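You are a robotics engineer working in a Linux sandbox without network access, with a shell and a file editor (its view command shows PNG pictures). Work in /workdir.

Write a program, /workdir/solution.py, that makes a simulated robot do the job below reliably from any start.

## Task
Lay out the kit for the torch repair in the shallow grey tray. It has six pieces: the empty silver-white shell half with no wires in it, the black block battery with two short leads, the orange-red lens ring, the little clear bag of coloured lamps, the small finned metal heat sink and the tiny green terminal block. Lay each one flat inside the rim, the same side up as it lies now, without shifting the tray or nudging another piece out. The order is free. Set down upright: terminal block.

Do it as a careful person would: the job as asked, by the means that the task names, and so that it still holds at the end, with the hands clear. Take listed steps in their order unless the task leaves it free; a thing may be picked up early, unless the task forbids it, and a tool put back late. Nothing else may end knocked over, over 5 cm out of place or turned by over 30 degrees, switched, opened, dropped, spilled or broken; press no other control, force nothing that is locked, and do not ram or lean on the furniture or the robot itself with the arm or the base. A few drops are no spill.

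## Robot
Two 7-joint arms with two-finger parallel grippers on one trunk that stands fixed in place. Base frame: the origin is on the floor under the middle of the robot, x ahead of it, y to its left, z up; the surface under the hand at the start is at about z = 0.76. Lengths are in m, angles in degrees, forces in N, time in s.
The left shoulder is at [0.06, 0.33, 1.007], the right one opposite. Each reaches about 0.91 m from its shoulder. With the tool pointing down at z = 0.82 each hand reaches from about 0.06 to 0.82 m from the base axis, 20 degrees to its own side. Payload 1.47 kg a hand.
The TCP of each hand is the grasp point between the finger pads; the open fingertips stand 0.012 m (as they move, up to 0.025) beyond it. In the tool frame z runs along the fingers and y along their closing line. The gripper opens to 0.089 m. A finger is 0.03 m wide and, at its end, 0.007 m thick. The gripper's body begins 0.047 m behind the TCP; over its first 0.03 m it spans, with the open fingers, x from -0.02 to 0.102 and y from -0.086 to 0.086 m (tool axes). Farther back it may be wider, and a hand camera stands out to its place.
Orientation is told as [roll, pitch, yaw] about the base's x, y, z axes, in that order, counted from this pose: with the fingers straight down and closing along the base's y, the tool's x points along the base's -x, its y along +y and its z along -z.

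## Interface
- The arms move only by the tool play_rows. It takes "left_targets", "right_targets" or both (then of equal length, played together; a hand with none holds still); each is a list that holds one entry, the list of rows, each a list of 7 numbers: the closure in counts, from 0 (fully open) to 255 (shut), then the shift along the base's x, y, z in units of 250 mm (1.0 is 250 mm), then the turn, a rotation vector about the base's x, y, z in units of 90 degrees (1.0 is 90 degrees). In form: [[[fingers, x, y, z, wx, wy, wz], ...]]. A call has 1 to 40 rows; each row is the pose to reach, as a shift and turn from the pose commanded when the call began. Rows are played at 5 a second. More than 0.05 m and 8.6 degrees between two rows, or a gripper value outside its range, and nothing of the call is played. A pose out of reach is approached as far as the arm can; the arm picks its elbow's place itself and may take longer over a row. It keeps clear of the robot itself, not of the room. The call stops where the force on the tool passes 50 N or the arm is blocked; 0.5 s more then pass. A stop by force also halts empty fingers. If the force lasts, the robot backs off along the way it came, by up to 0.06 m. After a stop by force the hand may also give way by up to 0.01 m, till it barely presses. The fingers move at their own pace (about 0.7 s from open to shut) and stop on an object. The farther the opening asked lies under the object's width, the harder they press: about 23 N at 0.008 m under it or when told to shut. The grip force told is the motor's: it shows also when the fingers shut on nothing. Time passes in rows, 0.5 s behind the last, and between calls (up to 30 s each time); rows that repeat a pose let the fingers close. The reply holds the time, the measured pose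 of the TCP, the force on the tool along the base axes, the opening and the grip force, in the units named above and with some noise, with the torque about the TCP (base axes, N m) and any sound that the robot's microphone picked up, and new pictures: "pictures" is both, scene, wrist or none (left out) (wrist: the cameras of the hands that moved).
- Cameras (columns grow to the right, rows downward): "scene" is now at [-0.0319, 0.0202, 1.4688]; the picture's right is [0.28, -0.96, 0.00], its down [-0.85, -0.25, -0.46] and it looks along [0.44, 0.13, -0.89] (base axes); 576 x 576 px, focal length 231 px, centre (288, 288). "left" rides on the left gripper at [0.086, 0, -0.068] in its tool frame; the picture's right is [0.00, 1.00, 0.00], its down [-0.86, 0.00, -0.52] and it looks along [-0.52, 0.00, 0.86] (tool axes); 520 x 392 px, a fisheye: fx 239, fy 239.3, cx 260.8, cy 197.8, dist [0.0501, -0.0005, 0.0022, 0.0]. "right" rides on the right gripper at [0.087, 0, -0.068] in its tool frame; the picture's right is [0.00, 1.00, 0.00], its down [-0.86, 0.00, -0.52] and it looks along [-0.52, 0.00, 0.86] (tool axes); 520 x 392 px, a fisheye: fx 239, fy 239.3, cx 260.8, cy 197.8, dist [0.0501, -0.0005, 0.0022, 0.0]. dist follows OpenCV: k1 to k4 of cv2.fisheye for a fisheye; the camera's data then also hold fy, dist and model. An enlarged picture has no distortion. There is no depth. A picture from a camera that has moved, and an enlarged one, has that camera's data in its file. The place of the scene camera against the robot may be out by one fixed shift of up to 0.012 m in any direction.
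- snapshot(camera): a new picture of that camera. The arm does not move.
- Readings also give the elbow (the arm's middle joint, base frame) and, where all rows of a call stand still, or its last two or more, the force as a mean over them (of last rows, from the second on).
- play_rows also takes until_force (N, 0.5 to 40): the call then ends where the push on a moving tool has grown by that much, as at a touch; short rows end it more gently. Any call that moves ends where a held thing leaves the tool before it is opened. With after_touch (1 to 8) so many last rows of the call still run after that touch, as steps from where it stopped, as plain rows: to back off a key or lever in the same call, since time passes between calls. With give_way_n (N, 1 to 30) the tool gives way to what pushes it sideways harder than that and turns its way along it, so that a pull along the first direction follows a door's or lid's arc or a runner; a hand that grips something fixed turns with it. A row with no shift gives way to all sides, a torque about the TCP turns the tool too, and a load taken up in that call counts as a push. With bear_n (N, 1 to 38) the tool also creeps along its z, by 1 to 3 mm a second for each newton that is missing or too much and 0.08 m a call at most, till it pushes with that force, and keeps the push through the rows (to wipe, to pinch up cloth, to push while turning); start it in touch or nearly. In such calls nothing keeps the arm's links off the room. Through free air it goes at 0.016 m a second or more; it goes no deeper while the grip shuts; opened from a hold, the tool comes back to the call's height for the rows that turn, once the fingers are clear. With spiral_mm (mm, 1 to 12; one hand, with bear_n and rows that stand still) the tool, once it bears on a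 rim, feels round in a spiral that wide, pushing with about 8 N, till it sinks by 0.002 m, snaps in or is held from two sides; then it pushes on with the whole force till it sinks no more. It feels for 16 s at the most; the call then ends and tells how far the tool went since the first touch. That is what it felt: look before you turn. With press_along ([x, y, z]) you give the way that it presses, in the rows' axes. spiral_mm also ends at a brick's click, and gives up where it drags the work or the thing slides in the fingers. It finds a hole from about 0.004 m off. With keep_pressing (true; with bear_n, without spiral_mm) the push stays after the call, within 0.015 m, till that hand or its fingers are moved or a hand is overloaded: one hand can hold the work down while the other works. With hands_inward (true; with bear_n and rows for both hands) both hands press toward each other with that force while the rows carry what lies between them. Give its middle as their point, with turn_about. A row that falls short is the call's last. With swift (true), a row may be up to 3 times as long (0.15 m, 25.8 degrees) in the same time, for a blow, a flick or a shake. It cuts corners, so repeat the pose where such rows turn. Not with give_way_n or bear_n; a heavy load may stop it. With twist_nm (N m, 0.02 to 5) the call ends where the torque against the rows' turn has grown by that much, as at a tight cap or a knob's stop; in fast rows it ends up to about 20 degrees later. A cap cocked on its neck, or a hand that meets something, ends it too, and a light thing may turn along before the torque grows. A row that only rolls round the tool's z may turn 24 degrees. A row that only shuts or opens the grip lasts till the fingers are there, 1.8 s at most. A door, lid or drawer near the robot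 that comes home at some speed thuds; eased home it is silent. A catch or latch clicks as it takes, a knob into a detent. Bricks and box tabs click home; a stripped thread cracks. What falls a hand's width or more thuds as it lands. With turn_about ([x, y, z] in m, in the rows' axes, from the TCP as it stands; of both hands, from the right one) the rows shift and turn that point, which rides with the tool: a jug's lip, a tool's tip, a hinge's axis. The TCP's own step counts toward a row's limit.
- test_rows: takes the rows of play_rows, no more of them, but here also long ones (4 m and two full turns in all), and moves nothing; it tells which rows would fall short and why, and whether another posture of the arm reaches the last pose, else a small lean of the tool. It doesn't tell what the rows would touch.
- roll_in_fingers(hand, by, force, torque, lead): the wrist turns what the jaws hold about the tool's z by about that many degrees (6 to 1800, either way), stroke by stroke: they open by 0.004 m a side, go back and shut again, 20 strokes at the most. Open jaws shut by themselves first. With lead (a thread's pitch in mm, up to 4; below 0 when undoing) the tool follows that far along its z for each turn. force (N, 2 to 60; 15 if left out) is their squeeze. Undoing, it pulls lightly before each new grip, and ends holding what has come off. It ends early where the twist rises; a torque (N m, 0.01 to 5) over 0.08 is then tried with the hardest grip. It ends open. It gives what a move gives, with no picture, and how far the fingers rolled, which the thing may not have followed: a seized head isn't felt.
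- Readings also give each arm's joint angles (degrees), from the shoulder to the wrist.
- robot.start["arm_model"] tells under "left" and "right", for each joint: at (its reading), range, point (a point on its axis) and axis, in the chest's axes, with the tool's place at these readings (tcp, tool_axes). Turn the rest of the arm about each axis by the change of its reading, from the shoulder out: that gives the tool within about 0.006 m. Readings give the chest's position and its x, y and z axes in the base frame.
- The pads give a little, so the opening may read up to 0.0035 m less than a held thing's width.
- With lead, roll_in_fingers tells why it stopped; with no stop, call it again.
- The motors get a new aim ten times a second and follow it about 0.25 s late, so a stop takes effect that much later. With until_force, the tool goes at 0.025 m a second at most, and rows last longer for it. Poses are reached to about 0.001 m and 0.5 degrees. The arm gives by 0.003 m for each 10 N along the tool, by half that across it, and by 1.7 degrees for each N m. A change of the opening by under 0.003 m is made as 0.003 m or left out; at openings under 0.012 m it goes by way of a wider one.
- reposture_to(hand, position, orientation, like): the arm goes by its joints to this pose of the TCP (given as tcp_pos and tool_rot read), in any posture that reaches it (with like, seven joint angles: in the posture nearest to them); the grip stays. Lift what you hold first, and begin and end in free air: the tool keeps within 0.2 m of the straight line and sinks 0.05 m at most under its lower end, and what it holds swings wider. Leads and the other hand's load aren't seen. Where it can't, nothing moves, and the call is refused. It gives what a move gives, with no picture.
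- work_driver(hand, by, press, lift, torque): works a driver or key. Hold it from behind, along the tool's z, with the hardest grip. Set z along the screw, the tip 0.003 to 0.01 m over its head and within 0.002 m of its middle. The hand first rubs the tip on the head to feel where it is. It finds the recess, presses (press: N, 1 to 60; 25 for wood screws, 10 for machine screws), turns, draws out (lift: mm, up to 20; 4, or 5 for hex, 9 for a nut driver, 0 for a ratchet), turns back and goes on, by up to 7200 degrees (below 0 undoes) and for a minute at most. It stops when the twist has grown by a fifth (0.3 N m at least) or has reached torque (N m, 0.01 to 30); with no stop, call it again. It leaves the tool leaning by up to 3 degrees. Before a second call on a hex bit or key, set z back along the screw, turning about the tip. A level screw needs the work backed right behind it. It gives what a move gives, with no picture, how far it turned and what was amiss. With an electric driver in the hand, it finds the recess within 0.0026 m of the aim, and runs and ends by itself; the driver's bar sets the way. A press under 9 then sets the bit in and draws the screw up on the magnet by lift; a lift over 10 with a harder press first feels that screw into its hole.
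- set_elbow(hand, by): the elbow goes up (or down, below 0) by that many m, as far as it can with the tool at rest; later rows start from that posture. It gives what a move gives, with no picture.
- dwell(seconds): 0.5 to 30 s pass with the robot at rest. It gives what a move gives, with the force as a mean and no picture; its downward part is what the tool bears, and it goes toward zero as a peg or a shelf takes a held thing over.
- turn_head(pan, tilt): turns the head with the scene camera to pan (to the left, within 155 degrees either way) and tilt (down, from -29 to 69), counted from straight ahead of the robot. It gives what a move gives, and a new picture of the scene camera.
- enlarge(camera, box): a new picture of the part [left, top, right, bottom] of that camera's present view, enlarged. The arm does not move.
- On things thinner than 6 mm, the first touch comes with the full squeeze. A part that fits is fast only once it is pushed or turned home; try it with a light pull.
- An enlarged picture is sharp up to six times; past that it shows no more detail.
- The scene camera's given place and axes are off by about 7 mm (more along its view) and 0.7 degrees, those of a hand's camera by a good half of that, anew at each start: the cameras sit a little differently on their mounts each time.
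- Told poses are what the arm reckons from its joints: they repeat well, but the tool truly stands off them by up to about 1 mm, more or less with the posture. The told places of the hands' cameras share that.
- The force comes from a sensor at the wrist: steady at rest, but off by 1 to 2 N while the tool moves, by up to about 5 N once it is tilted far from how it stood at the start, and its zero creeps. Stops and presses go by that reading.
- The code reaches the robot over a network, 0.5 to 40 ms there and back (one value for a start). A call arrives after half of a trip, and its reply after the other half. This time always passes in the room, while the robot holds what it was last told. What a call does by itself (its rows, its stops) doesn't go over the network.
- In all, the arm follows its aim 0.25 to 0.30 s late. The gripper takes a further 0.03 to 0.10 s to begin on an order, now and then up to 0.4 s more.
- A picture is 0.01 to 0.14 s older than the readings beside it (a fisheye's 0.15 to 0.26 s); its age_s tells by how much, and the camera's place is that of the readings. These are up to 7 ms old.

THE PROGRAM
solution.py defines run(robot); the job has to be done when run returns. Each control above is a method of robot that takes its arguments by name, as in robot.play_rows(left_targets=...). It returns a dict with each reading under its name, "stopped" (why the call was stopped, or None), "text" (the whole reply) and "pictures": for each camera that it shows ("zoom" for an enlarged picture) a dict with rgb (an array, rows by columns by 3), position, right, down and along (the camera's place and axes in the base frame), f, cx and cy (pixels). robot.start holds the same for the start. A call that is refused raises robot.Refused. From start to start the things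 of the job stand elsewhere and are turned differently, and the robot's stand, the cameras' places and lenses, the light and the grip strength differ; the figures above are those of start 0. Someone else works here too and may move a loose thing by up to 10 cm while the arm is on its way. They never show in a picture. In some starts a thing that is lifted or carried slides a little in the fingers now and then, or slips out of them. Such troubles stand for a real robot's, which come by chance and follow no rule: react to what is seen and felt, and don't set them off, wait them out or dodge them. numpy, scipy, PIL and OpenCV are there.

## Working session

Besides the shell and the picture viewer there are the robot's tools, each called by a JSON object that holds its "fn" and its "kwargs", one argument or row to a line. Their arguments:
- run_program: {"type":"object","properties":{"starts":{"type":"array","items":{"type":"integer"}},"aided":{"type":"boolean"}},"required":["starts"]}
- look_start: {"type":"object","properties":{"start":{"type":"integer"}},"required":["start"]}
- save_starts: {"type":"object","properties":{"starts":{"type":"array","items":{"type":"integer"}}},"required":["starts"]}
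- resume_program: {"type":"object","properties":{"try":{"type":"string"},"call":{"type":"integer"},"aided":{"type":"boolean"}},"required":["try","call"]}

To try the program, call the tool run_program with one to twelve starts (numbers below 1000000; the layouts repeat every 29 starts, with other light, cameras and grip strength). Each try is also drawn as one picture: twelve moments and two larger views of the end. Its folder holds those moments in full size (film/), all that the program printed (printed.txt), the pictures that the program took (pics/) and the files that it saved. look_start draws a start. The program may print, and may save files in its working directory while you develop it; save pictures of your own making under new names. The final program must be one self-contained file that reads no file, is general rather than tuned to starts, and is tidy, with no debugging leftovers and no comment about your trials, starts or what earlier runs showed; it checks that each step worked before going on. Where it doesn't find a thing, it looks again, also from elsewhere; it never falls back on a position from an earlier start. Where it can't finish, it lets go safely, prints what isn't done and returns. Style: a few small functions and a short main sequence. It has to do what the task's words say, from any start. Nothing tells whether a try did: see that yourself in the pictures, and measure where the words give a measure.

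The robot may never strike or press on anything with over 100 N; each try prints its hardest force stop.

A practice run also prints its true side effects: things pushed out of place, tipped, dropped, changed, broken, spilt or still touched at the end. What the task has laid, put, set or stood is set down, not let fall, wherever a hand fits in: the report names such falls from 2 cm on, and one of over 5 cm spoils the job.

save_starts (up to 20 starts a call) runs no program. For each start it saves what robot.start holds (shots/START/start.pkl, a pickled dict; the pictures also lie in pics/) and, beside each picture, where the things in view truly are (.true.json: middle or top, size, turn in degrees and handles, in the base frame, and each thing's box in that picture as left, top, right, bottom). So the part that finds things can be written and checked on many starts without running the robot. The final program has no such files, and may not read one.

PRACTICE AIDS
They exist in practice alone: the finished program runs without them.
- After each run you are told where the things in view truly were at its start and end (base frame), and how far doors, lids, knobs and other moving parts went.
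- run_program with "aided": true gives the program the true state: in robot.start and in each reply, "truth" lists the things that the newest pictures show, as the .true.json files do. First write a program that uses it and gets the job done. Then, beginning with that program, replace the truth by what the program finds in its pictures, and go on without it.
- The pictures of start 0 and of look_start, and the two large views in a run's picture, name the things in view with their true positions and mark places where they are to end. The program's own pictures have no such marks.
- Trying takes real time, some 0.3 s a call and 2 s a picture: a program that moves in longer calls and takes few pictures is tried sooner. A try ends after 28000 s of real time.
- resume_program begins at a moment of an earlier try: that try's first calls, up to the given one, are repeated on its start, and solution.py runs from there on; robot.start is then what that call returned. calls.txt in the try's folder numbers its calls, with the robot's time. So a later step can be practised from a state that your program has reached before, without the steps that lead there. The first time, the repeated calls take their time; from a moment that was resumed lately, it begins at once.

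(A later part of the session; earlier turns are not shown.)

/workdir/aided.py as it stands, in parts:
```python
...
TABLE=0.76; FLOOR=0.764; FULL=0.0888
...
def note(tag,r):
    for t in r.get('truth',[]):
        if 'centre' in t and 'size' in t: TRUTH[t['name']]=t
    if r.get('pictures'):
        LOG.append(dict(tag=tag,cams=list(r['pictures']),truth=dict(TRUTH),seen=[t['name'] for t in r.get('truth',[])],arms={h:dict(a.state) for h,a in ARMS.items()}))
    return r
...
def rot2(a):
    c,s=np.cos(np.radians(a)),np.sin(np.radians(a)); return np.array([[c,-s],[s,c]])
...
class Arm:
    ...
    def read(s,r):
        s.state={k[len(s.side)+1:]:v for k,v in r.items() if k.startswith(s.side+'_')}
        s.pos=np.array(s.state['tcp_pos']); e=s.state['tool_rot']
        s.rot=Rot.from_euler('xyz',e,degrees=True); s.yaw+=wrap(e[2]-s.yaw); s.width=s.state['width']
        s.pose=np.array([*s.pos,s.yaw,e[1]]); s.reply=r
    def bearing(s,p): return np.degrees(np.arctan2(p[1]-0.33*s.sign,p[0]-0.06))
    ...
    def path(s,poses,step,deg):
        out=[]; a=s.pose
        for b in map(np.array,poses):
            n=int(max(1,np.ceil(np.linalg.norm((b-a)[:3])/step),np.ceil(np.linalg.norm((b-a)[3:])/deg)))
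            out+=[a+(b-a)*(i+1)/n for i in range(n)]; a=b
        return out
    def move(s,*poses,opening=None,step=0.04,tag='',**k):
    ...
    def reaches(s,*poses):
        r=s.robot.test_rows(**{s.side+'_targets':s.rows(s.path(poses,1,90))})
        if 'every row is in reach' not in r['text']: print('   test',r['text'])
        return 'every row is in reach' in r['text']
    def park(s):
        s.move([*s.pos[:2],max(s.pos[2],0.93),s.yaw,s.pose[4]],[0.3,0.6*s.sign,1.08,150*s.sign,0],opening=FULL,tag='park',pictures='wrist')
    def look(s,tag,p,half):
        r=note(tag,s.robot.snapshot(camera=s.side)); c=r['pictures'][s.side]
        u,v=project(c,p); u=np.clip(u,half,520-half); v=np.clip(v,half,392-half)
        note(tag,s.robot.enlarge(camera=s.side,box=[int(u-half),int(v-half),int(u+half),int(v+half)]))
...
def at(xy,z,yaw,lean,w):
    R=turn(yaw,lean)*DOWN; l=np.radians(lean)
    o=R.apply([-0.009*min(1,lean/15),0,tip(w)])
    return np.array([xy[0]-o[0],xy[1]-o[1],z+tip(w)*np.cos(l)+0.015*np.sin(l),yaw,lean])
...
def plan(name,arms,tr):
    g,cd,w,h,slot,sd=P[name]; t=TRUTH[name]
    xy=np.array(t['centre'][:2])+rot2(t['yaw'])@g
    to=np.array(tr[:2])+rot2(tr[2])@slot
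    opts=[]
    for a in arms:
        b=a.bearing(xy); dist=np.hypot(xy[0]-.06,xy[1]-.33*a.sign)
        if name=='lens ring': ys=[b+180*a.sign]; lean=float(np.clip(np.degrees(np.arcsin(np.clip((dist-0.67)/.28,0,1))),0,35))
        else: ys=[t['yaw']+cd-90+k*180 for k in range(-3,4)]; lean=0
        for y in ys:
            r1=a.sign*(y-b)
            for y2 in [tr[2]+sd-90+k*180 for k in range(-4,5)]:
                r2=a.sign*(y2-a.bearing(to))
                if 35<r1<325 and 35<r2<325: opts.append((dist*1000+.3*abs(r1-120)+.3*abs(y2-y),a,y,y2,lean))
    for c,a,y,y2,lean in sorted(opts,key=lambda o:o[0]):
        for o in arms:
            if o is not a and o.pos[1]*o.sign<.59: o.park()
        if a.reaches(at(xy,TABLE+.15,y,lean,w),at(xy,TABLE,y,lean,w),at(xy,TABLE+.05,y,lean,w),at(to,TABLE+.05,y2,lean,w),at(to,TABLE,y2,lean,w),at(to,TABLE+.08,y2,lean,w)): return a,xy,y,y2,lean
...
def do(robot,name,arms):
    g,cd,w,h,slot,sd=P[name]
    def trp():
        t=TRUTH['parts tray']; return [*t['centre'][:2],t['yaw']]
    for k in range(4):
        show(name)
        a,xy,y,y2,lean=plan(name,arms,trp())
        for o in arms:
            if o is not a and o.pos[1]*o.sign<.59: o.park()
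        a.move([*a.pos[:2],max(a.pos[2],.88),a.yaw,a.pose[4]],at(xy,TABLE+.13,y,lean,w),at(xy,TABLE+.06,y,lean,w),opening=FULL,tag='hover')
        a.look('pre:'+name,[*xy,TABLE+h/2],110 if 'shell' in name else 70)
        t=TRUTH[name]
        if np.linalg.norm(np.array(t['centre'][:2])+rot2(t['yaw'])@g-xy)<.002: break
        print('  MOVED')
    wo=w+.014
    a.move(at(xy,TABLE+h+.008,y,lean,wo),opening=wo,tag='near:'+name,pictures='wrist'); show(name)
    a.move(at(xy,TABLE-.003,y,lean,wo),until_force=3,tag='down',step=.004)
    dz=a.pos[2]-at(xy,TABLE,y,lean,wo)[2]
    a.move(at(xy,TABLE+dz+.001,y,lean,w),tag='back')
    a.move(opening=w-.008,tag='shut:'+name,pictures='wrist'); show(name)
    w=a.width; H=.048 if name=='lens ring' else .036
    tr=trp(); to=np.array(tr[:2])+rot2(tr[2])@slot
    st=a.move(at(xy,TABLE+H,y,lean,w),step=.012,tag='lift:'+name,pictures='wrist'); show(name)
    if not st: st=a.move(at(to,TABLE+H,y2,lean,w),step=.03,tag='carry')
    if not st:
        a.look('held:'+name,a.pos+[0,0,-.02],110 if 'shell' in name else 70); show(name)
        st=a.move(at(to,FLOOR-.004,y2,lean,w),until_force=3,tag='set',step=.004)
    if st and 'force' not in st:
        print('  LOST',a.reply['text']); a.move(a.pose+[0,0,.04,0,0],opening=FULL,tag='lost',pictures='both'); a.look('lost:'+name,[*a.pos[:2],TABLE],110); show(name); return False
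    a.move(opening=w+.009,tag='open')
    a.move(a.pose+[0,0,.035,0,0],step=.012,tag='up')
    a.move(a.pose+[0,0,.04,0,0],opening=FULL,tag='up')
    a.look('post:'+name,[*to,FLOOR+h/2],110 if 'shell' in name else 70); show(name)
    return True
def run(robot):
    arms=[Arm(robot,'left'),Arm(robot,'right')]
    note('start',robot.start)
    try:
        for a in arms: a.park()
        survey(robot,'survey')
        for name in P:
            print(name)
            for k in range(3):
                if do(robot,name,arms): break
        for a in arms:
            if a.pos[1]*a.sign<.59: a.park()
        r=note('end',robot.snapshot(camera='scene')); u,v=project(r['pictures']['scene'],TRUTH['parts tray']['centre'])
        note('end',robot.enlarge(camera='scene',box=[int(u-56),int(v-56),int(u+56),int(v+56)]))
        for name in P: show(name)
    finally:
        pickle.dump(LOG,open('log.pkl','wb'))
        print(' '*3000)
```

```bash
cd /workdir; for s in 3 4 7; do echo "=== $s"; grep -A26 "LOST" runs/008_start$s/printed.txt | grep -E "TRUTH|sound|heard|thud" | cut -c1-130;  done; sed -n 2,12p runs/008_start3/printed.txt | cut -c1-130; grep -E "left (hover|near)|right (hover|near)" runs/008_start4/printed.txt | sed 's/err.*\] \[/ [/' | cut -c1-200; grep " park " runs/008_start{5,11,4}/printed.txt | cut -c1-220 | head -12
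```

```text
=== 3
  TRUTH torch battery [0.347, -0.116, 0.77] -108.0 0 [0.76, 0.78] in tray [-0.0904 -0.2028] tray [0.351, 0.106, 0.772] 23.0
  TRUTH torch battery [0.347, -0.116, 0.77] -108.0 0 [0.76, 0.78] in tray [-0.0904 -0.2028] tray [0.351, 0.106, 0.772] 23.0
  TRUTH used heat sink [0.433, -0.204, 0.766] -140.0 0 [0.76, 0.773] in tray [-0.0456 -0.3174] tray [0.351, 0.106, 0.772] 23.0
  TRUTH used heat sink [0.433, -0.204, 0.766] -140.0 0 [0.76, 0.773] in tray [-0.0456 -0.3174] tray [0.351, 0.106, 0.772] 23.0
=== 4
  TRUTH torch battery [0.382, -0.128, 0.77] -141.0 0 [0.76, 0.78] in tray [-0.103   0.2282] tray [0.283, 0.102, 0.772] 179.0
  TRUTH torch battery [0.382, -0.128, 0.77] -141.0 0 [0.76, 0.78] in tray [-0.103   0.2282] tray [0.283, 0.102, 0.772] 179.0
=== 7
  TRUTH upper torch shell [0.305, 0.242, 0.771] 166.0 0 [0.76, 0.783] in tray [ 0.0971 -0.1349] tray [0.313, 0.076, 0.772] 147.0
  TRUTH upper torch shell [0.305, 0.242, 0.771] 166.0 0 [0.76, 0.783] in tray [ 0.0971 -0.1349] tray [0.313, 0.076, 0.772] 147.0
    right park [   0.3    -0.6     1.08 -150.      0.  ] err [-0.0004 -0.0008 -0.0001  0.1     0.1   ] w 0.089 0.0 [0.3, -0.2, -0.
upper torch shell
  TRUTH upper torch shell [0.396, 0.498, 0.771] 65.0 0 [0.76, 0.783] in tray [0.1941 0.3446] tray [0.352, 0.105, 0.772] 23.0
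    left hover [ 0.3921  0.4943  0.8444 65.      0.    ] err [-0.0004  0.0003  0.0003 -0.2    -0.1   ] w 0.089 0.0 [-0.3, -0.2, -0
  MOVED
  TRUTH upper torch shell [0.415, 0.472, 0.771] 66.0 0 [0.76, 0.783] in tray [0.2014 0.3132] tray [0.352, 0.105, 0.772] 23.0
    left hover [ 0.4111  0.4682  0.8444 66.      0.    ] err [ 0.0005 -0.0008  0.0001 -0.2     0.1   ] w 0.089 0.0 [0.1, -0.1, -0.
  MOVED
  TRUTH upper torch shell [0.436, 0.444, 0.771] 70.0 0 [0.76, 0.783] in tray [0.2098 0.2792] tray [0.352, 0.105, 0.772] 23.0
    left hover [ 0.4324  0.44    0.8444 70.      0.    ] err [0.0003 0.0009 0.0001 0.2    0.1   ] w 0.089 0.1 [-0.3, 0.1, 0.3] [65
    left near:upper torch shell [ 0.4324  0.44    0.8135 70.      0.    ] err [ 0.0001 -0.0003  0.0005  0.2     0.    ] w 0.0528 0
    left hover [  0.4403   0.4886   0.8444 115.       0.    ]  [34.1, 0.7, -56.7, 138.9, 0.8, 40.8, -88.1] el 1.2999 14.1  []
    left near:upper torch shell [  0.4403   0.4886   0.8135 115.       0.    ]  [35.2, 8.2, -57.2, 140.2, 12.0, 35.8, -96.5] el 1.2931 15.5  []
    left hover [  0.7322   0.036    0.8457 156.3796  12.6388]  [29.3, 52.9, -9.8, 62.2, 9.3, 53.4, -4.4] el 1.1422 34.6  []
    left near:lens ring [  0.7327   0.0358   0.802  156.3796  12.6388]  [29.1, 55.4, -9.0, 65.0, 9.8, 47.6, -4.9] el 1.1309 35.8  []
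    right hover [   0.248    -0.271     0.8448 -143.        0.    ]  [2.2, -54.7, 20.6, 177.4, 19.8, 57.5, -33.7] el 1.217 59.1  []
    right near:small parts bag [   0.248    -0.271     0.8033 -143.        0.    ]  [63.6, -73.9, -67.0, 177.0, -66.6, 74.6, 23.4] el 1.1081 62.1  []
    right hover [   0.4058   -0.1706    0.8455 -139.        0.    ]  [88.0, -11.7, -63.8, 144.6, -15.9, 41.8, -4.0] el 1.2989 80.6  []
    right near:torch battery [   0.4058   -0.1706    0.8127 -139.        0.    ]  [93.9, -2.0, -69.2, 146.8, -3.6, 33.9, -13.6] el 1.3 82.0  []
    right hover [   0.3822   -0.1156    0.8455 -141.        0.    ]  [96.3, -9.2, -62.9, 143.5, -12.6, 41.4, 4.3] el 1.2999 92.8  []
    right near:torch battery [   0.3822   -0.1156    0.8127 -141.        0.    ]  [100.4, 1.2, -66.4, 145.5, 1.7, 34.0, -6.5] el 1.299 94.2  []
    right hover [ 0.252  -0.123   0.8454 -6.      0.    ]  [96.8, -39.8, -53.5, 161.0, -40.1, 53.3, -96.3] el 1.2519 112.3  []
    right near:used heat sink [ 0.252  -0.123   0.8057 -6.      0.    ]  [99.7, -31.1, -60.6, 163.5, -43.1, 41.2, -96.4] el 1.2711 113.8  []
    right hover [  0.277   -0.212    0.8454 -48.       0.    ]  [82.8, -61.0, -59.3, 165.7, -53.8, 68.9, -62.5] el 1.1728 132.0  []
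    right near:terminal block [  0.277   -0.212    0.8064 -48.       0.    ]  [84.8, -55.4, -68.8, 167.5, -61.4, 60.4, -60.7] el 1.189 133.5  []
runs/008_start5/printed.txt:    left park [  0.3    0.6    1.08 150.     0.  ] err [-0.0008  0.0006 -0.0004  0.      0.3   ] w 0.0889 0.1 [0.1, -0.3, -0.2] [-19.9, -25.0, -22.7, 120.5, -9.1, 82.9, -69.4] el 1.293 4.8  []
runs/008_start5/printed.txt:    right park [   0.3    -0.6     1.08 -150.      0.  ] err [ 0.0284  0.0679 -0.0035 36.9     0.    ] w 0.0889 0.1 [0.4, -0.2, -0.3] [-175.4, -100.5, 23.6, 113.1, 64.4, 154.2, 175.3] el 1.001
runs/008_start5/printed.txt:    right park [   0.3    -0.6     1.08 -150.      0.  ] err [ 0.0275  0.0678 -0.0036 36.9     0.1   ] w 0.0889 0.1 [0.5, -0.4, 0.0] [-175.3, -100.5, 23.8, 113.2, 64.2, 154.1, 175.1] el 1.0011
runs/008_start5/printed.txt:    right park [   0.3    -0.6     1.08 -150.      0.  ] err [ 0.0255  0.0668 -0.0036 36.4     0.3   ] w 0.0889 0.1 [0.3, -0.4, -0.4] [-175.4, -100.4, 23.8, 113.7, 64.3, 154.0, 175.2] el 1.001
runs/008_start5/printed.txt:    left park [  0.3    0.6    1.08 150.     0.  ] err [-0.0002  0.0005  0.0001  0.4     0.2   ] w 0.0889 0.0 [0.2, -0.3, -0.1] [0.0, -30.2, -36.6, 120.0, -17.3, 85.1, -60.9] el 1.281 36.8  []
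runs/008_start5/printed.txt:    right park [   0.3    -0.6     1.08 -150.      0.  ] err [ 0.0246  0.0668 -0.0038 35.9     0.1   ] w 0.0889 0.0 [0.4, -0.2, -0.1] [-175.4, -100.5, 23.9, 113.5, 63.8, 153.8, 175.4] el 1.001
runs/008_start5/printed.txt:    right park [   0.3    -0.6     1.08 -150.      0.  ] err [ 0.0228  0.0657 -0.0038 35.9     0.3   ] w 0.0889 0.1 [0.3, 0.2, 0.0] [-175.4, -100.3, 24.0, 114.0, 63.8, 153.7, 175.2] el 1.002 3
runs/008_start5/printed.txt:    left park [  0.3    0.6    1.08 150.     0.  ] err [-0.0001 -0.0004 -0.0003 -0.1     0.    ] w 0.0885 0.1 [0.2, 0.0, -0.1] [-6.0, -28.2, -32.5, 120.3, -14.8, 84.3, -63.8] el 1.2861 67.7  [
runs/008_start5/printed.txt:    right park [   0.3    -0.6     1.08 -150.      0.  ] err [ 0.0216  0.0651 -0.0037 35.6     0.2   ] w 0.0889 0.0 [-0.1, -0.3, -0.1] [-175.4, -100.3, 24.1, 113.9, 63.6, 153.4, 175.3] el 1.00
runs/008_start5/printed.txt:    right park [   0.3    -0.6     1.08 -150.      0.  ] err [ 0.0203  0.0648 -0.0038 35.6     0.2   ] w 0.0889 0.1 [0.2, 0.0, -0.3] [-175.4, -100.2, 24.3, 114.1, 63.4, 153.3, 175.1] el 1.0019
runs/008_start5/printed.txt:    right park [   0.3    -0.6     1.08 -150.      0.  ] err [ 0.0195  0.0646 -0.0037 35.1     0.    ] w 0.0889 0.0 [0.3, 0.0, -0.2] [-175.5, -100.3, 24.2, 113.8, 63.0, 153.2, 175.2] el 1.0019
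runs/008_start5/printed.txt:    right park [   0.3    -0.6     1.08 -150.      0.  ] err [ 0.0179  0.0646 -0.0037 35.1     0.2   ] w 0.0889 0.0 [0.5, -0.1, 0.2] [-175.4, -100.2, 24.3, 114.4, 62.9, 153.1, 175.0] el 1.0019
```

```bash
cd /workdir; python3 - <<'E'
s=open('aided.py').read()
s=s.replace("""        if 'centre' in t and 'size' in t: TRUTH[t['name']]=t
""","""        if 'centre' in t and 'size' in t: TRUTH[t['name']]=t
        if 'top' in t and t['name']=='parts tray': TRUTH[t['name']]=dict(t,centre=t['top'])
""")
a=s.index("    def park(s):"); b=s.index("    def look(s,tag")
s=s[:a]+"""    def park(s):
        s.move([*s.pos[:2],max(s.pos[2],0.95),s.yaw,s.pose[4]],opening=FULL,tag='rise')
        r=s.robot.reposture_to(hand=s.side,position=[0.3,0.6*s.sign,1.05],orientation=[0,0,150*s.sign],like=[-48,-18,0,124,0,75,-74])
        s.yaw=150*s.sign; s.read(r); print('   park',s.side,s.pose,s.state['joint angles'],r['time_s'],r['stopped'])
"""+s[b:]
s=s.replace("""            out+=[a+(b-a)*(i+1)/n for i in range(n)]; a=b
""","""            o=np.array([.06,.33*s.sign])
            pa,pb=[np.array([np.hypot(*(p[:2]-o)),np.radians(s.bearing(p)),*p[2:]]) for p in (a,b)]
            n=int(max(n,np.ceil(np.linalg.norm((pb-pa)[:3]*[1,max(pa[0],pb[0]),1])/step)))
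            for i in range(n):
                q=pa+(pb-pa)*(i+1)/n; out.append(np.array([o[0]+q[0]*np.cos(q[1]),o[1]+q[0]*np.sin(q[1]),*q[2:]]))
            a=b
""")
s=s.replace("s.path(poses,1,90)","s.path(poses,.15,45)")
s=s.replace("opts.append((dist*1000+","opts.append((dist*1000+(1000 if dist<.215 else 0)+")
s=s.replace("print(' '*3000)","print('\\n'.join(['-']*60))")
# single low hover
a=s.index("        a.move([*a.pos[:2],max(a.pos[2],.88)"); b=s.index("    a.move(at(xy,TABLE-.003")
s=s[:a]+"""        wo=w+.014
        far=np.linalg.norm(a.pos[:2]-xy)>.11 or abs(a.yaw-y)>30
        a.move(*([[*a.pos[:2],max(a.pos[2],.88),a.yaw,a.pose[4]],at(xy,TABLE+.11,y,lean,w)] if far else []),at(xy,TABLE+.048,y,lean,w),opening=FULL,tag='hover')
        a.look('pre:'+name,[*xy,TABLE+h/2],130 if 'shell' in name else 80)
        t=TRUTH[name]
        if np.linalg.norm(np.array(t['centre'][:2])+rot2(t['yaw'])@g-xy)>.002: print('  MOVED'); continue
        a.move(at(xy,TABLE+h+.008,y,lean,wo),opening=wo,tag='near:'+name)
        a.look('near:'+name,[*xy,TABLE+h/2],130 if 'shell' in name else 80)
        t=TRUTH[name]
        if np.linalg.norm(np.array(t['centre'][:2])+rot2(t['yaw'])@g-xy)<.002: break
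        print('  MOVED late'); a.move(a.pose+[0,0,.03,0,0])
"""+s[b:]
s=s.replace("tag='shut:'+name,pictures='wrist')","tag='shut:'+name)").replace("110 if 'shell' in name else 70","130 if 'shell' in name else 80")
s=s.replace("H=.048 if name=='lens ring' else .036","H=.048 if name in('lens ring','upper torch shell') else .036")
s=s.replace("a.move(a.pose+[0,0,.04,0,0],opening=FULL,tag='up')","a.move(a.pose+[0,0,.02,0,0],opening=FULL,tag='up')")
s=s.replace("print('  LOST',a.reply['text'])","print('  LOST',name,a.pos[2])")
s=s.replace("    return True\n","""    if name in ('lens ring','terminal block'):
        tr=trp(); a.move([tr[0],tr[1],.95,a.yaw,0],tag='tray'); a.look('tray',[tr[0],tr[1],FLOOR],170)
    return True
""")
open('aided.py','w').write(s)
E
cp aided.py solution.py; for s in 3 4 6 7 9 10; do grep -h "TRUTH" runs/008_start$s/printed.txt | awk '{for(i=1;i<=NF;i++) if($i=="in"){ if ($(i-3)+0>1) print}}' | cut -c1-120; done
```

```text
  TRUTH upper torch shell [0.307, 0.064, 0.809] 179.0 2 [0.795, 0.822] in tray [-0.0257  0.0376] tray [0.282, 0.102, 0.7
  TRUTH upper torch shell [0.304, 0.241, 0.774] 166.0 2 [0.76, 0.788] in tray [ 0.0974 -0.1335] tray [0.313, 0.076, 0.77
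```

{"fn": "run_program", "kwargs": {
  "starts": [1,2,5,8,11,12,13,14],
  "aided": true
}}

```text
start 1: the program ran to its end; ended at 143 s after 157 calls; force stops 0; side effects: none; picture: runs/009_start1/film.png
truly, at the start (base frame, m): lens ring middle [0.73, 0.087, 0.765], turned -90.0 degrees; parts tray top [0.293, 0.127, 0.764], turned -121.0 degrees; upper torch shell middle [0.378, 0.339, 0.771], turned -146.0 degrees; torch battery middle [0.295, -0.159, 0.77], turned 161.0 degrees; small parts bag middle [0.363, -0.076, 0.766], turned -32.0 degrees; used heat sink middle [0.29, -0.096, 0.766], turned -113.0 degrees; terminal block middle [0.385, -0.134, 0.766], turned 169.0 degrees; volume knob middle [0.558, 0.364, 0.771], turned to 70.0 degrees (shut 0.0, open 270.0); bass knob middle [0.554, 0.383, 0.771], turned to -0.0 degrees (shut -135.0, open 135.0); treble knob middle [0.549, 0.402, 0.771], turned to 50.0 degrees (shut -135.0, open 135.0); amplifier middle [0.607, 0.395, 0.77], turned 102.0 degrees; phone middle [0.601, 0.286, 0.764], turned -78.0 degrees; torch tail cap middle [0.57, 0.57, 0.844], turned -90.0 degrees; amplifier power plug middle [0.663, 0.431, 0.77], turned 102.0 degrees; block battery middle [0.505, -0.229, 0.768], turned 82.0 degrees; pocket torch switch middle [0.555, 0.57, 0.802], slid to -0.0 (shut 0.0, open 0.006)
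truly, at the end (base frame, m): lens ring middle [0.292, 0.189, 0.769], turned -101.0 degrees; parts tray top [0.294, 0.127, 0.764], turned -121.0 degrees; upper torch shell middle [0.338, 0.131, 0.775], turned -120.0 degrees; torch battery middle [0.252, 0.132, 0.774], turned 149.0 degrees; small parts bag middle [0.235, 0.092, 0.77], turned -121.0 degrees; used heat sink middle [0.303, 0.049, 0.77], turned -121.0 degrees; terminal block middle [0.275, 0.067, 0.77], turned 149.0 degrees; torch tail cap middle [0.57, 0.57, 0.844], turned -90.0 degrees; pocket torch switch middle [0.555, 0.57, 0.802], slid to -0.0 (shut 0.0, open 0.006); pocket torch middle [0.57, 0.57, 0.798], turned -90.0 degrees; screw jar lid middle [0.66, -0.77, 0.979], turned -90.0 degrees; red probe lead middle [0.557, -0.448, 0.766]; screw jar middle [0.66, -0.77, 0.939], turned -90.0 degrees; cell tester sliding contact middle [0.59, 0.745, 0.79], slid to 0.0 (shut 0.0, open 0.012); treble knob middle [0.549, 0.402, 0.771], turned to 50.0 degrees (shut -135.0, open 135.0); cell tester middle [0.61, 0.705, 0.776], turned -90.0 degrees
truly, parts that move: volume knob turns from 0 (shut) to 270 (open) degrees: 70 at the start, 70 to 70 on the way, 70 at the end; bass knob turns from -135 (shut) to 135 (open) degrees: -0 at the start, -0 to -0 on the way, -0 at the end; treble knob turns from -135 (shut) to 135 (open) degrees: 50 at the start, 50 to 50 on the way, 50 at the end; pocket torch switch slides from 0 (shut) to 6 (open) mm: -0 at the start, -0 to -0 on the way, -0 at the end; cell tester sliding contact slides from 0 (shut) to 12 (open) mm: 0 at the start, 0 to 0 on the way, 0 at the end; phone power button slides from 0 (shut) to 0 (open) mm: -0 at the start, -0 to -0 on the way, -0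 at the end; red clip jaw turns from 0 (shut) to 14 (open) degrees: -0 at the start, -0 to -0 on the way, -0 at the end; small black clip jaw turns from 0 (shut) to 14 (open) degrees: -0 at the start, -0 to -0 on the way, -0 at the end
, 0.772] -121.0
    right set [  0.2741   0.0666   0.7854 -31.       0.    ] err [ 0.0004  0.0007  0.0048 -0.1    -0.1   ] w 0.0099 17.8 [0.0, 0.3, 0.7] [44.1, 14.7, 17.3, 132.0, -7.8, 34.5, -81.5] el 1.2781 133.6 stopped in row 10 (right hand): the force on the tool changed by as much as was asked; the commanded pose now lies on the row's line, as far along as  []
    right open [  0.2745   0.0673   0.7902 -31.1     -0.1   ] err [-0.0009 -0.0009  0.      0.      0.    ] w 0.0194 0.1 [-0.1, 0.6, 0.2] [44.1, 14.5, 17.4, 132.4, -7.8, 34.4, -81.5] el 1.2777 134.9  []
    right up [  0.2736   0.0664   0.8252 -31.1     -0.1   ] err [ 0.0006  0.0002  0.0005 -0.1     0.3   ] w 0.0194 0.0 [0.0, 0.4, -0.1] [42.8, 9.4, 18.8, 131.8, -4.6, 39.2, -83.9] el 1.288 136.1  []
    right up [  0.2742   0.0666   0.8457 -31.2      0.2   ] err [-0.0008  0.0001 -0.0005  0.1    -0.4   ] w 0.0889 0.1 [0.0, 0.4, 0.1] [42.6, 7.0, 19.3, 130.9, -3.6, 42.6, -84.4] el 1.2919 137.4  []
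  TRUTH terminal block [0.275, 0.067, 0.77] 149.0 0 [0.764, 0.777] in tray [0.0612 0.0146] tray [0.294, 0.127, 0.772] -121.0
    right tray [  0.294   0.127   0.95  -31.1     0.   ] err [ 0.0002 -0.     -0.0002  0.      0.3   ] w 0.0889 0.1 [-0.2, 0.1, 0.0] [43.4, 9.8, 20.6, 108.6, -3.5, 62.4, -83.5] el 1.2869 138.8  []
    right rise [  0.2942   0.127    0.95   -31.1      0.3   ] err [ 0.0001 -0.0003 -0.0004  0.      0.    ] w 0.0889 0.0 [-0.1, 0.2, 0.2] [43.4, 9.7, 20.6, 108.7, -3.5, 62.3, -83.5] el 1.2881 139.7  []
   park right [   0.3008   -0.6       1.0499 -149.9       0.    ] [-45.5, -23.1, -2.3, 126.0, -0.9, 76.9, -77.4] 143.0 None
  TRUTH upper torch shell [0.338, 0.131, 0.775] -120.0 0 [0.764, 0.787] in tray [-0.0261  0.0357] tray [0.294, 0.127, 0.764] -121.0
  TRUTH lens ring [0.292, 0.189, 0.769] -101.0 0 [0.764, 0.775] in tray [-0.0521 -0.0336] tray [0.294, 0.127, 0.764] -121.0
  TRUTH small parts bag [0.235, 0.092, 0.77] -121.0 0 [0.764, 0.776] in tray [ 0.0604 -0.0325] tray [0.294, 0.127, 0.764] -121.0
  TRUTH torch battery [0.252, 0.132, 0.774] 149.0 0 [0.764, 0.784] in tray [ 0.0173 -0.0386] tray [0.294, 0.127, 0.764] -121.0
  TRUTH used heat sink [0.303, 0.049, 0.77] -121.0 0 [0.764, 0.777] in tray [0.0622 0.0479] tray [0.294, 0.127, 0.764] -121.0
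  TRUTH terminal block [0.275, 0.067, 0.77] 149.0 0 [0.764, 0.777] in tray [0.0612 0.0146] tray [0.294, 0.127, 0.764] -121.0
-
-
-
-
-
-
-
-
-
-
-
-
-
-
-
-
-
-
-
-
-
-
-
-
-
-
-
-
-
-
-
-
-
-
-
-
-
-
-
-
-
-
-
-
-
-
-
-
-
-
-
-
-
-
-
-
-
-
-
-

start 2: the program ran to its end; ended at 147 s after 151 calls; force stops 0; side effects: none; picture: runs/009_start2/film.png
truly, at the start (base frame, m): lens ring middle [0.73, -0.013, 0.765], turned -90.0 degrees; parts tray top [0.363, 0.044, 0.764], turned 7.0 degrees; upper torch shell middle [0.374, 0.442, 0.771], turned -165.0 degrees; torch battery middle [0.322, -0.154, 0.77], turned -146.0 degrees; small parts bag middle [0.413, -0.353, 0.766], turned 105.0 degrees; used heat sink middle [0.326, -0.394, 0.766], turned -42.0 degrees; terminal block middle [0.283, -0.39, 0.766], turned 159.0 degrees; block battery middle [0.505, -0.329, 0.768], turned 82.0 degrees; glass fuse middle [0.506, -0.41, 0.763], turned -75.0 degrees; red probe middle [0.562, -0.366, 0.765], turned 90.0 degrees; black probe middle [0.612, -0.366, 0.766], turned 90.0 degrees; circuit board middle [0.605, -0.245, 0.767], turned -84.0 degrees; black probe lead middle [0.643, -0.466, 0.766]; stylus middle [0.52, -0.151, 0.764], turned 75.0 degrees; red probe lead middle [0.557, -0.548, 0.766]; black probe plug middle [0.661, -0.525, 0.797], turned -90.0 degrees
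truly, at the end (base frame, m): lens ring middle [0.313, 0.007, 0.769], turned -18.0 degrees; parts tray top [0.36, 0.044, 0.764], turned 7.0 degrees; upper torch shell middle [0.323, 0.072, 0.775], turned -172.0 degrees; torch battery middle [0.383, 0.009, 0.774], turned -83.0 degrees; small parts bag middle [0.424, 0.02, 0.77], turned -173.0 degrees; used heat sink middle [0.416, 0.1, 0.77], turned 7.0 degrees; terminal block middle [0.283, -0.39, 0.766], turned 159.0 degrees; torch tail cap middle [0.57, 0.47, 0.844], turned -90.0 degrees; sponge middle [0.37, 0.85, 0.776]; red probe lead middle [0.557, -0.548, 0.766]; pocket torch middle [0.57, 0.47, 0.798], turned -90.0 degrees; glass fuse middle [0.506, -0.41, 0.763], turned -75.0 degrees; rechargeable cell middle [0.555, 0.742, 0.771], turned -91.0 degrees; cell tester middle [0.61, 0.605, 0.776], turned -90.0 degrees; rechargeable cell middle [0.555, 0.81, 0.771], turned -95.0 degrees; block battery middle [0.505, -0.329, 0.768], turned 82.0 degrees
truly, parts that move: cell tester sliding contact slides from 0 (shut) to 12 (open) mm: 0 at the start, 0 to 0 on the way, 0 at the end; pocket torch switch slides from 0 (shut) to 6 (open) mm: -0 at the start, -0 to -0 on the way, -0 at the end; treble knob turns from -135 (shut) to 135 (open) degrees: 50 at the start, 50 to 50 on the way, 50 at the end; bass knob turns from -135 (shut) to 135 (open) degrees: -0 at the start, -0 to -0 on the way, -0 at the end; volume knob turns from 0 (shut) to 270 (open) degrees: 70 at the start, 70 to 70 on the way, 70 at the end; red clip jaw turns from 0 (shut) to 14 (open) degrees: -0 at the start, -0 to -0 on the way, -0 at the end; small black clip jaw turns from 0 (shut) to 14 (open) degrees: -0 at the start, -0 to -0 on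 the way, -0 at the end; torch slide switch slides from 0 (shut) to 4 (open) mm: 0 at the start, 0 to 0 on the way, 0 at the end
 7.0
    right set [   0.4228    0.0665    0.785  -263.        0.    ] err [-0.0008  0.0003  0.0041  0.1     0.    ] w 0.0029 0.0 [-0.1, 0.0, 0.3] [-14.6, 77.8, 85.9, 106.6, -79.6, 82.8, 173.8] el 1.0652 135.6 stopped in row 10 (right hand): the force on the tool changed by as much as was asked; the commanded pose now lies on the row's line, as far along as  []
    right open [   0.422     0.0668    0.7891 -262.9       0.    ] err [0.     0.0001 0.0004 0.     0.    ] w 0.0115 0.1 [0.0, -0.4, 2.7] [-14.6, 77.8, 86.0, 106.5, -79.6, 82.8, 173.7] el 1.0652 137.1  []
    right up [   0.422     0.0669    0.8245 -262.9       0.    ] err [-0.0007  0.0007 -0.0004  0.      0.    ] w 0.0115 0.1 [0.0, 0.1, 0.3] [-14.7, 74.9, 88.8, 105.5, -75.4, 84.9, 172.8] el 1.0818 138.2  []
    right up [   0.4213    0.0676    0.8441 -262.9       0.    ] err [ 0.0006 -0.0002 -0.0005  0.     -0.1   ] w 0.0886 0.1 [-0.1, 0.2, -0.1] [-14.9, 74.1, 91.1, 105.1, -74.5, 86.8, 172.8] el 1.088 139.4  []
  TRUTH terminal block [0.283, -0.39, 0.766] 159.0 0 [0.76, 0.773] in tray [-0.1293 -0.4214] tray [0.36, 0.044, 0.772] 7.0
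    right tray [   0.36     0.044    0.95  -262.9      0.   ] err [-0.0004 -0.      0.0002  0.     -0.1   ] w 0.0889 0.0 [-0.1, 0.4, -0.1] [-22.5, 60.5, 102.1, 111.9, -58.6, 89.1, 175.3] el 1.161 140.8  []
    right rise [   0.3596    0.044     0.9502 -262.9      -0.1   ] err [ 0.0001  0.0007 -0.0002  0.1     0.    ] w 0.0889 0.1 [0.0, 0.3, 0.2] [-22.7, 58.8, 101.1, 111.6, -56.7, 87.8, 174.2] el 1.168 141.6  []
   park right [   0.2998   -0.6004    1.0494 -150.2      -0.1   ] [-44.8, -22.9, -2.9, 125.8, -1.3, 77.2, -77.0] 147.2 None
  TRUTH upper torch shell [0.323, 0.072, 0.775] -172.0 0 [0.764, 0.787] in tray [-0.0333  0.0323] tray [0.36, 0.044, 0.764] 7.0
  TRUTH lens ring [0.313, 0.007, 0.769] -18.0 0 [0.764, 0.775] in tray [-0.0512 -0.031 ] tray [0.36, 0.044, 0.764] 7.0
  TRUTH small parts bag [0.424, 0.02, 0.77] -173.0 0 [0.764, 0.776] in tray [ 0.0606 -0.0316] tray [0.36, 0.044, 0.764] 7.0
  TRUTH torch battery [0.383, 0.009, 0.774] -83.0 0 [0.764, 0.784] in tray [ 0.0186 -0.0375] tray [0.36, 0.044, 0.764] 7.0
  TRUTH used heat sink [0.416, 0.1, 0.77] 7.0 0 [0.764, 0.777] in tray [0.0624 0.0488] tray [0.36, 0.044, 0.764] 7.0
  TRUTH terminal block [0.283, -0.39, 0.766] 159.0 0 [0.76, 0.773] in tray [-0.1293 -0.4214] tray [0.36, 0.044, 0.764] 7.0
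-
-
-
-
-
-
-
-
-
-
-
-
-
-
-
-
-
-
-
-
-
-
-
-
-
-
-
-
-
-
-
-
-
-
-
-
-
-
-
-
-
-
-
-
-
-
-
-
-
-
-
-
-
-
-
-
-
-
-
-

start 5: the program ran to its end; ended at 143 s after 149 calls; force stops 0; side effects: none; picture: runs/009_start5/film.png
truly, at the start (base frame, m): lens ring middle [0.73, -0.013, 0.765], turned -90.0 degrees; parts tray top [0.321, -0.044, 0.764], turned 1.0 degrees; upper torch shell middle [0.299, 0.154, 0.771], turned 111.0 degrees; torch battery middle [0.474, -0.168, 0.77], turned -90.0 degrees; small parts bag middle [0.242, -0.199, 0.766], turned -37.0 degrees; used heat sink middle [0.378, -0.192, 0.766], turned -165.0 degrees; terminal block middle [0.473, -0.241, 0.766], turned -56.0 degrees; torch reflector middle [0.611, -0.007, 0.777], turned -58.0 degrees; red clip jaw middle [0.63, 0.071, 0.767], turned to -0.0 degrees (shut 0.0, open 14.0); phone middle [0.601, 0.186, 0.764], turned -78.0 degrees; parts tray middle [0.321, -0.044, 0.772], turned 1.0 degrees; volume knob middle [0.558, 0.264, 0.771], turned to 70.0 degrees (shut 0.0, open 270.0); torch switch board middle [0.67, 0.038, 0.773], turned -146.0 degrees; bass knob middle [0.554, 0.283, 0.771], turned to -0.0 degrees (shut -135.0, open 135.0); block battery middle [0.505, -0.329, 0.768], turned 82.0 degrees; lower torch shell middle [0.675, 0.038, 0.769], turned -141.0 degrees
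truly, at the end (base frame, m): lens ring middle [0.27, -0.078, 0.769], turned -24.0 degrees; parts tray top [0.321, -0.044, 0.764], turned 1.0 degrees; upper torch shell middle [0.286, -0.012, 0.775], turned -179.0 degrees; torch battery middle [0.34, -0.083, 0.774], turned -89.0 degrees; small parts bag middle [0.382, -0.075, 0.77], turned 1.0 degrees; used heat sink middle [0.383, 0.005, 0.77], turned -179.0 degrees; terminal block middle [0.383, -0.03, 0.77], turned -89.0 degrees; torch tail cap middle [0.57, 0.47, 0.844], turned -90.0 degrees; sponge middle [0.37, 0.85, 0.776]; red probe lead middle [0.557, -0.548, 0.766]; cell tester sliding contact middle [0.59, 0.645, 0.79], slid to 0.0 (shut 0.0, open 0.012); pocket torch middle [0.57, 0.47, 0.798], turned -90.0 degrees; glass fuse middle [0.506, -0.41, 0.763], turned -75.0 degrees; rechargeable cell middle [0.555, 0.742, 0.771], turned -91.0 degrees; cell tester middle [0.61, 0.605, 0.776], turned -90.0 degrees; rechargeable cell middle [0.555, 0.81, 0.771], turned -95.0 degrees
truly, parts that move: red clip jaw turns from 0 (shut) to 14 (open) degrees: -0 at the start, -0 to -0 on the way, -0 at the end; volume knob turns from 0 (shut) to 270 (open) degrees: 70 at the start, 70 to 70 on the way, 70 at the end; bass knob turns from -135 (shut) to 135 (open) degrees: -0 at the start, -0 to -0 on the way, -0 at the end; pocket torch switch slides from 0 (shut) to 6 (open) mm: -0 at the start, -0 to -0 on the way, -0 at the end; cell tester sliding contact slides from 0 (shut) to 12 (open) mm: 0 at the start, 0 to 0 on the way, 0 at the end; treble knob turns from -135 (shut) to 135 (open) degrees: 50 at the start, 50 to 50 on the way, 50 at the end; small black clip jaw turns from 0 (shut) to 14 (open) degrees: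 -0 at the start, -0 to -0 on the way, -0 at the end; large black clip jaw turns from 0 (shut) to 14 (open) degrees: -0 at the start, -0 to -0 on the way, -0 at the end
y [0.321, -0.044, 0.772] 1.0
    right set [  0.3827  -0.0289   0.7854 -89.       0.    ] err [ 0.0009  0.0003  0.005  -0.1    -0.2   ] w 0.0101 21.1 [0.1, -0.5, 0.6] [19.9, 13.7, 22.6, 134.1, -9.3, 33.9, -41.2] el 1.2799 134.8 stopped in row 10 (right hand): the force on the tool changed by as much as was asked; the commanded pose now lies on the row's line, as far along as  []
    right open [  0.3836  -0.0286   0.7904 -89.1     -0.2   ] err [ 0.     -0.0009 -0.0001  0.      0.    ] w 0.0191 0.1 [0.1, -0.1, -0.2] [20.1, 13.3, 22.5, 134.6, -9.7, 33.4, -40.8] el 1.281 136.1  []
    right up [  0.3836  -0.0295   0.8253 -89.1     -0.2   ] err [-0.0006  0.0005  0.0001  0.      0.2   ] w 0.0191 0.1 [0.1, -0.6, -0.1] [18.9, 8.3, 24.0, 133.6, -5.4, 39.0, -43.9] el 1.2899 137.4  []
    right up [  0.383   -0.029    0.8454 -89.1      0.    ] err [ 0.0003 -0.0005  0.      0.3     0.    ] w 0.0889 0.0 [0.2, -0.3, -0.3] [18.5, 5.6, 24.5, 132.7, -3.4, 42.3, -45.7] el 1.2941 138.7  []
  TRUTH terminal block [0.383, -0.03, 0.77] -89.0 0 [0.764, 0.777] in tray [0.0622 0.0129] tray [0.321, -0.044, 0.772] 1.0
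    right tray [  0.321  -0.044   0.95  -88.8     0.   ] err [-0.0008 -0.0001  0.      0.      0.    ] w 0.0889 0.0 [-0.2, -0.4, -0.4] [21.1, -16.3, 24.9, 135.2, 7.9, 59.9, -50.0] el 1.302 140.2  []
    right rise [  0.3202  -0.0441   0.95   -88.8      0.    ] err [0.0005 0.0003 0.0001 0.     0.    ] w 0.0889 0.1 [0.0, -0.5, 0.1] [21.1, -16.1, 24.9, 135.0, 7.8, 60.1, -50.0] el 1.3021 141.0  []
   park right [   0.3001   -0.5999    1.05   -149.8      -0.1   ] [-45.2, -22.9, -2.5, 125.7, -1.1, 77.3, -77.5] 143.2 None
  TRUTH upper torch shell [0.286, -0.012, 0.775] -179.0 0 [0.764, 0.787] in tray [-0.0344  0.0326] tray [0.321, -0.044, 0.764] 1.0
  TRUTH lens ring [0.27, -0.078, 0.769] -24.0 0 [0.764, 0.775] in tray [-0.0516 -0.0331] tray [0.321, -0.044, 0.764] 1.0
  TRUTH small parts bag [0.382, -0.075, 0.77] 1.0 0 [0.764, 0.776] in tray [ 0.0604 -0.0321] tray [0.321, -0.044, 0.764] 1.0
  TRUTH torch battery [0.34, -0.083, 0.774] -89.0 0 [0.764, 0.784] in tray [ 0.0183 -0.0393] tray [0.321, -0.044, 0.764] 1.0
  TRUTH used heat sink [0.383, 0.005, 0.77] -179.0 0 [0.764, 0.777] in tray [0.0628 0.0479] tray [0.321, -0.044, 0.764] 1.0
  TRUTH terminal block [0.383, -0.03, 0.77] -89.0 0 [0.764, 0.777] in tray [0.0622 0.0129] tray [0.321, -0.044, 0.764] 1.0
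-
-
-
-
-
-
-
-
-
-
-
-
-
-
-
-
-
-
-
-
-
-
-
-
-
-
-
-
-
-
-
-
-
-
-
-
-
-
-
-
-
-
-
-
-
-
-
-
-
-
-
-
-
-
-
-
-
-
-
-

start 8: the program ran to its end; ended at 133 s after 148 calls; force stops 0; side effects: none; picture: runs/009_start8/film.png
truly, at the start (base frame, m): lens ring middle [0.73, 0.037, 0.765], turned -90.0 degrees; parts tray top [0.386, 0.035, 0.764], turned -84.0 degrees; upper torch shell middle [0.333, 0.417, 0.771], turned 67.0 degrees; torch battery middle [0.36, -0.246, 0.77], turned 147.0 degrees; small parts bag middle [0.348, -0.133, 0.766], turned -73.0 degrees; used heat sink middle [0.23, -0.108, 0.766], turned 21.0 degrees; terminal block middle [0.358, -0.32, 0.766], turned -102.0 degrees; block battery middle [0.505, -0.279, 0.768], turned 82.0 degrees; red probe middle [0.562, -0.316, 0.765], turned 90.0 degrees; glass fuse middle [0.506, -0.36, 0.763], turned -75.0 degrees; black probe middle [0.612, -0.316, 0.766], turned 90.0 degrees; circuit board middle [0.605, -0.195, 0.767], turned -84.0 degrees; black probe lead middle [0.644, -0.416, 0.766]; black probe plug middle [0.661, -0.475, 0.797], turned -90.0 degrees; red probe lead middle [0.558, -0.498, 0.766]; red probe plug middle [0.661, -0.505, 0.797], turned -90.0 degrees
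truly, at the end (base frame, m): lens ring middle [0.348, 0.084, 0.769], turned -62.0 degrees; parts tray top [0.386, 0.035, 0.764], turned -85.0 degrees; upper torch shell middle [0.414, 0.073, 0.775], turned 96.0 degrees; torch battery middle [0.349, 0.015, 0.774], turned -175.0 degrees; small parts bag middle [0.359, -0.028, 0.77], turned -85.0 degrees; used heat sink middle [0.439, -0.023, 0.77], turned -85.0 degrees; terminal block middle [0.405, -0.026, 0.77], turned -175.0 degrees; torch tail cap middle [0.57, 0.52, 0.844], turned -90.0 degrees; pocket torch middle [0.57, 0.52, 0.798], turned -90.0 degrees; red probe lead middle [0.558, -0.498, 0.766]; sponge middle [0.37, 0.9, 0.776]; cell tester middle [0.61, 0.655, 0.776], turned -90.0 degrees; rechargeable cell middle [0.555, 0.792, 0.771], turned -91.0 degrees; screw jar lid middle [0.66, -0.82, 0.979], turned -90.0 degrees; glass fuse middle [0.506, -0.36, 0.763], turned -75.0 degrees; screw jar middle [0.66, -0.82, 0.939], turned -90.0 degrees
truly, parts that move: cell tester sliding contact slides from 0 (shut) to 12 (open) mm: 0 at the start, 0 to 0 on the way, 0 at the end; pocket torch switch slides from 0 (shut) to 6 (open) mm: -0 at the start, -0 to -0 on the way, -0 at the end; treble knob turns from -135 (shut) to 135 (open) degrees: 50 at the start, 50 to 50 on the way, 50 at the end; bass knob turns from -135 (shut) to 135 (open) degrees: -0 at the start, -0 to -0 on the way, -0 at the end; volume knob turns from 0 (shut) to 270 (open) degrees: 70 at the start, 70 to 70 on the way, 70 at the end; red clip jaw turns from 0 (shut) to 14 (open) degrees: -0 at the start, -0 to -0 on the way, -0 at the end; torch slide switch slides from 0 (shut) to 4 (open) mm: 0 at the start, 0 to 0 on the way,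 0 at the end
 -85.0
    right set [   0.4054   -0.0255    0.7854 -175.        0.    ] err [-0.001  -0.0007  0.0044  0.1     0.1   ] w 0.0099 22.4 [0.0, 0.1, 0.7] [3.2, 19.3, 38.0, 130.0, -20.5, 36.4, 51.2] el 1.2701 124.7 stopped in row 9 (right hand): the force on the tool changed by as much as was asked; the commanded pose now lies on the row's line, as far along as t []
    right open [   0.4044   -0.0262    0.7898 -174.9       0.1   ] err [0.0012 0.0002 0.0001 0.     0.    ] w 0.0192 0.1 [-0.1, 0.1, 0.1] [3.2, 19.4, 37.9, 129.8, -20.6, 36.5, 51.2] el 1.2701 126.0  []
    right up [   0.4056   -0.026     0.8249 -174.9       0.1   ] err [-0.0003  0.0002 -0.0004  0.      0.1   ] w 0.0192 0.0 [0.0, 0.0, 0.1] [0.4, 14.0, 41.3, 129.6, -14.1, 40.3, 46.5] el 1.2819 127.1  []
    right up [   0.4053   -0.0258    0.8445 -174.9       0.2   ] err [-0.0002 -0.0003  0.      0.      0.1   ] w 0.0888 0.1 [0.0, -0.1, 0.1] [-0.8, 10.9, 42.7, 129.1, -10.7, 43.0, 44.1] el 1.287 127.8  []
  TRUTH terminal block [0.405, -0.026, 0.77] -175.0 0 [0.764, 0.777] in tray [0.0624 0.0136] tray [0.386, 0.035, 0.772] -85.0
    right tray [   0.386    0.035    0.95  -174.9      0.   ] err [-0.0002  0.0004  0.0002 -0.1    -0.3   ] w 0.0888 0.0 [0.3, -0.2, -0.5] [3.8, 6.9, 46.1, 113.9, -5.6, 61.8, 47.4] el 1.293 129.2  []
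    right rise [   0.3858    0.0354    0.9502 -175.       -0.3   ] err [0.0004 0.     0.0002 0.     0.    ] w 0.0888 0.0 [0.0, 0.0, 0.2] [3.8, 7.0, 46.1, 113.8, -5.6, 61.7, 47.3] el 1.2931 129.9  []
   park right [   0.2998   -0.6003    1.0497 -150.        0.2   ] [-44.8, -22.9, -3.1, 125.7, -1.0, 77.2, -77.4] 133.0 None
  TRUTH upper torch shell [0.414, 0.073, 0.775] 96.0 0 [0.764, 0.787] in tray [-0.0354  0.0312] tray [0.386, 0.035, 0.764] -85.0
  TRUTH lens ring [0.348, 0.084, 0.769] -62.0 0 [0.764, 0.775] in tray [-0.0521 -0.0336] tray [0.386, 0.035, 0.764] -85.0
  TRUTH small parts bag [0.359, -0.028, 0.77] -85.0 0 [0.764, 0.776] in tray [ 0.0604 -0.0324] tray [0.386, 0.035, 0.764] -85.0
  TRUTH torch battery [0.349, 0.015, 0.774] -175.0 0 [0.764, 0.784] in tray [ 0.0167 -0.0386] tray [0.386, 0.035, 0.764] -85.0
  TRUTH used heat sink [0.439, -0.023, 0.77] -85.0 0 [0.764, 0.777] in tray [0.0624 0.0477] tray [0.386, 0.035, 0.764] -85.0
  TRUTH terminal block [0.405, -0.026, 0.77] -175.0 0 [0.764, 0.777] in tray [0.0624 0.0136] tray [0.386, 0.035, 0.764] -85.0
-
-
-
-
-
-
-
-
-
-
-
-
-
-
-
-
-
-
-
-
-
-
-
-
-
-
-
-
-
-
-
-
-
-
-
-
-
-
-
-
-
-
-
-
-
-
-
-
-
-
-
-
-
-
-
-
-
-
-
-

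start 11: the program ran to its end; ended at 175 s after 167 calls; force stops 0; side effects: none; picture: runs/009_start11/film.png
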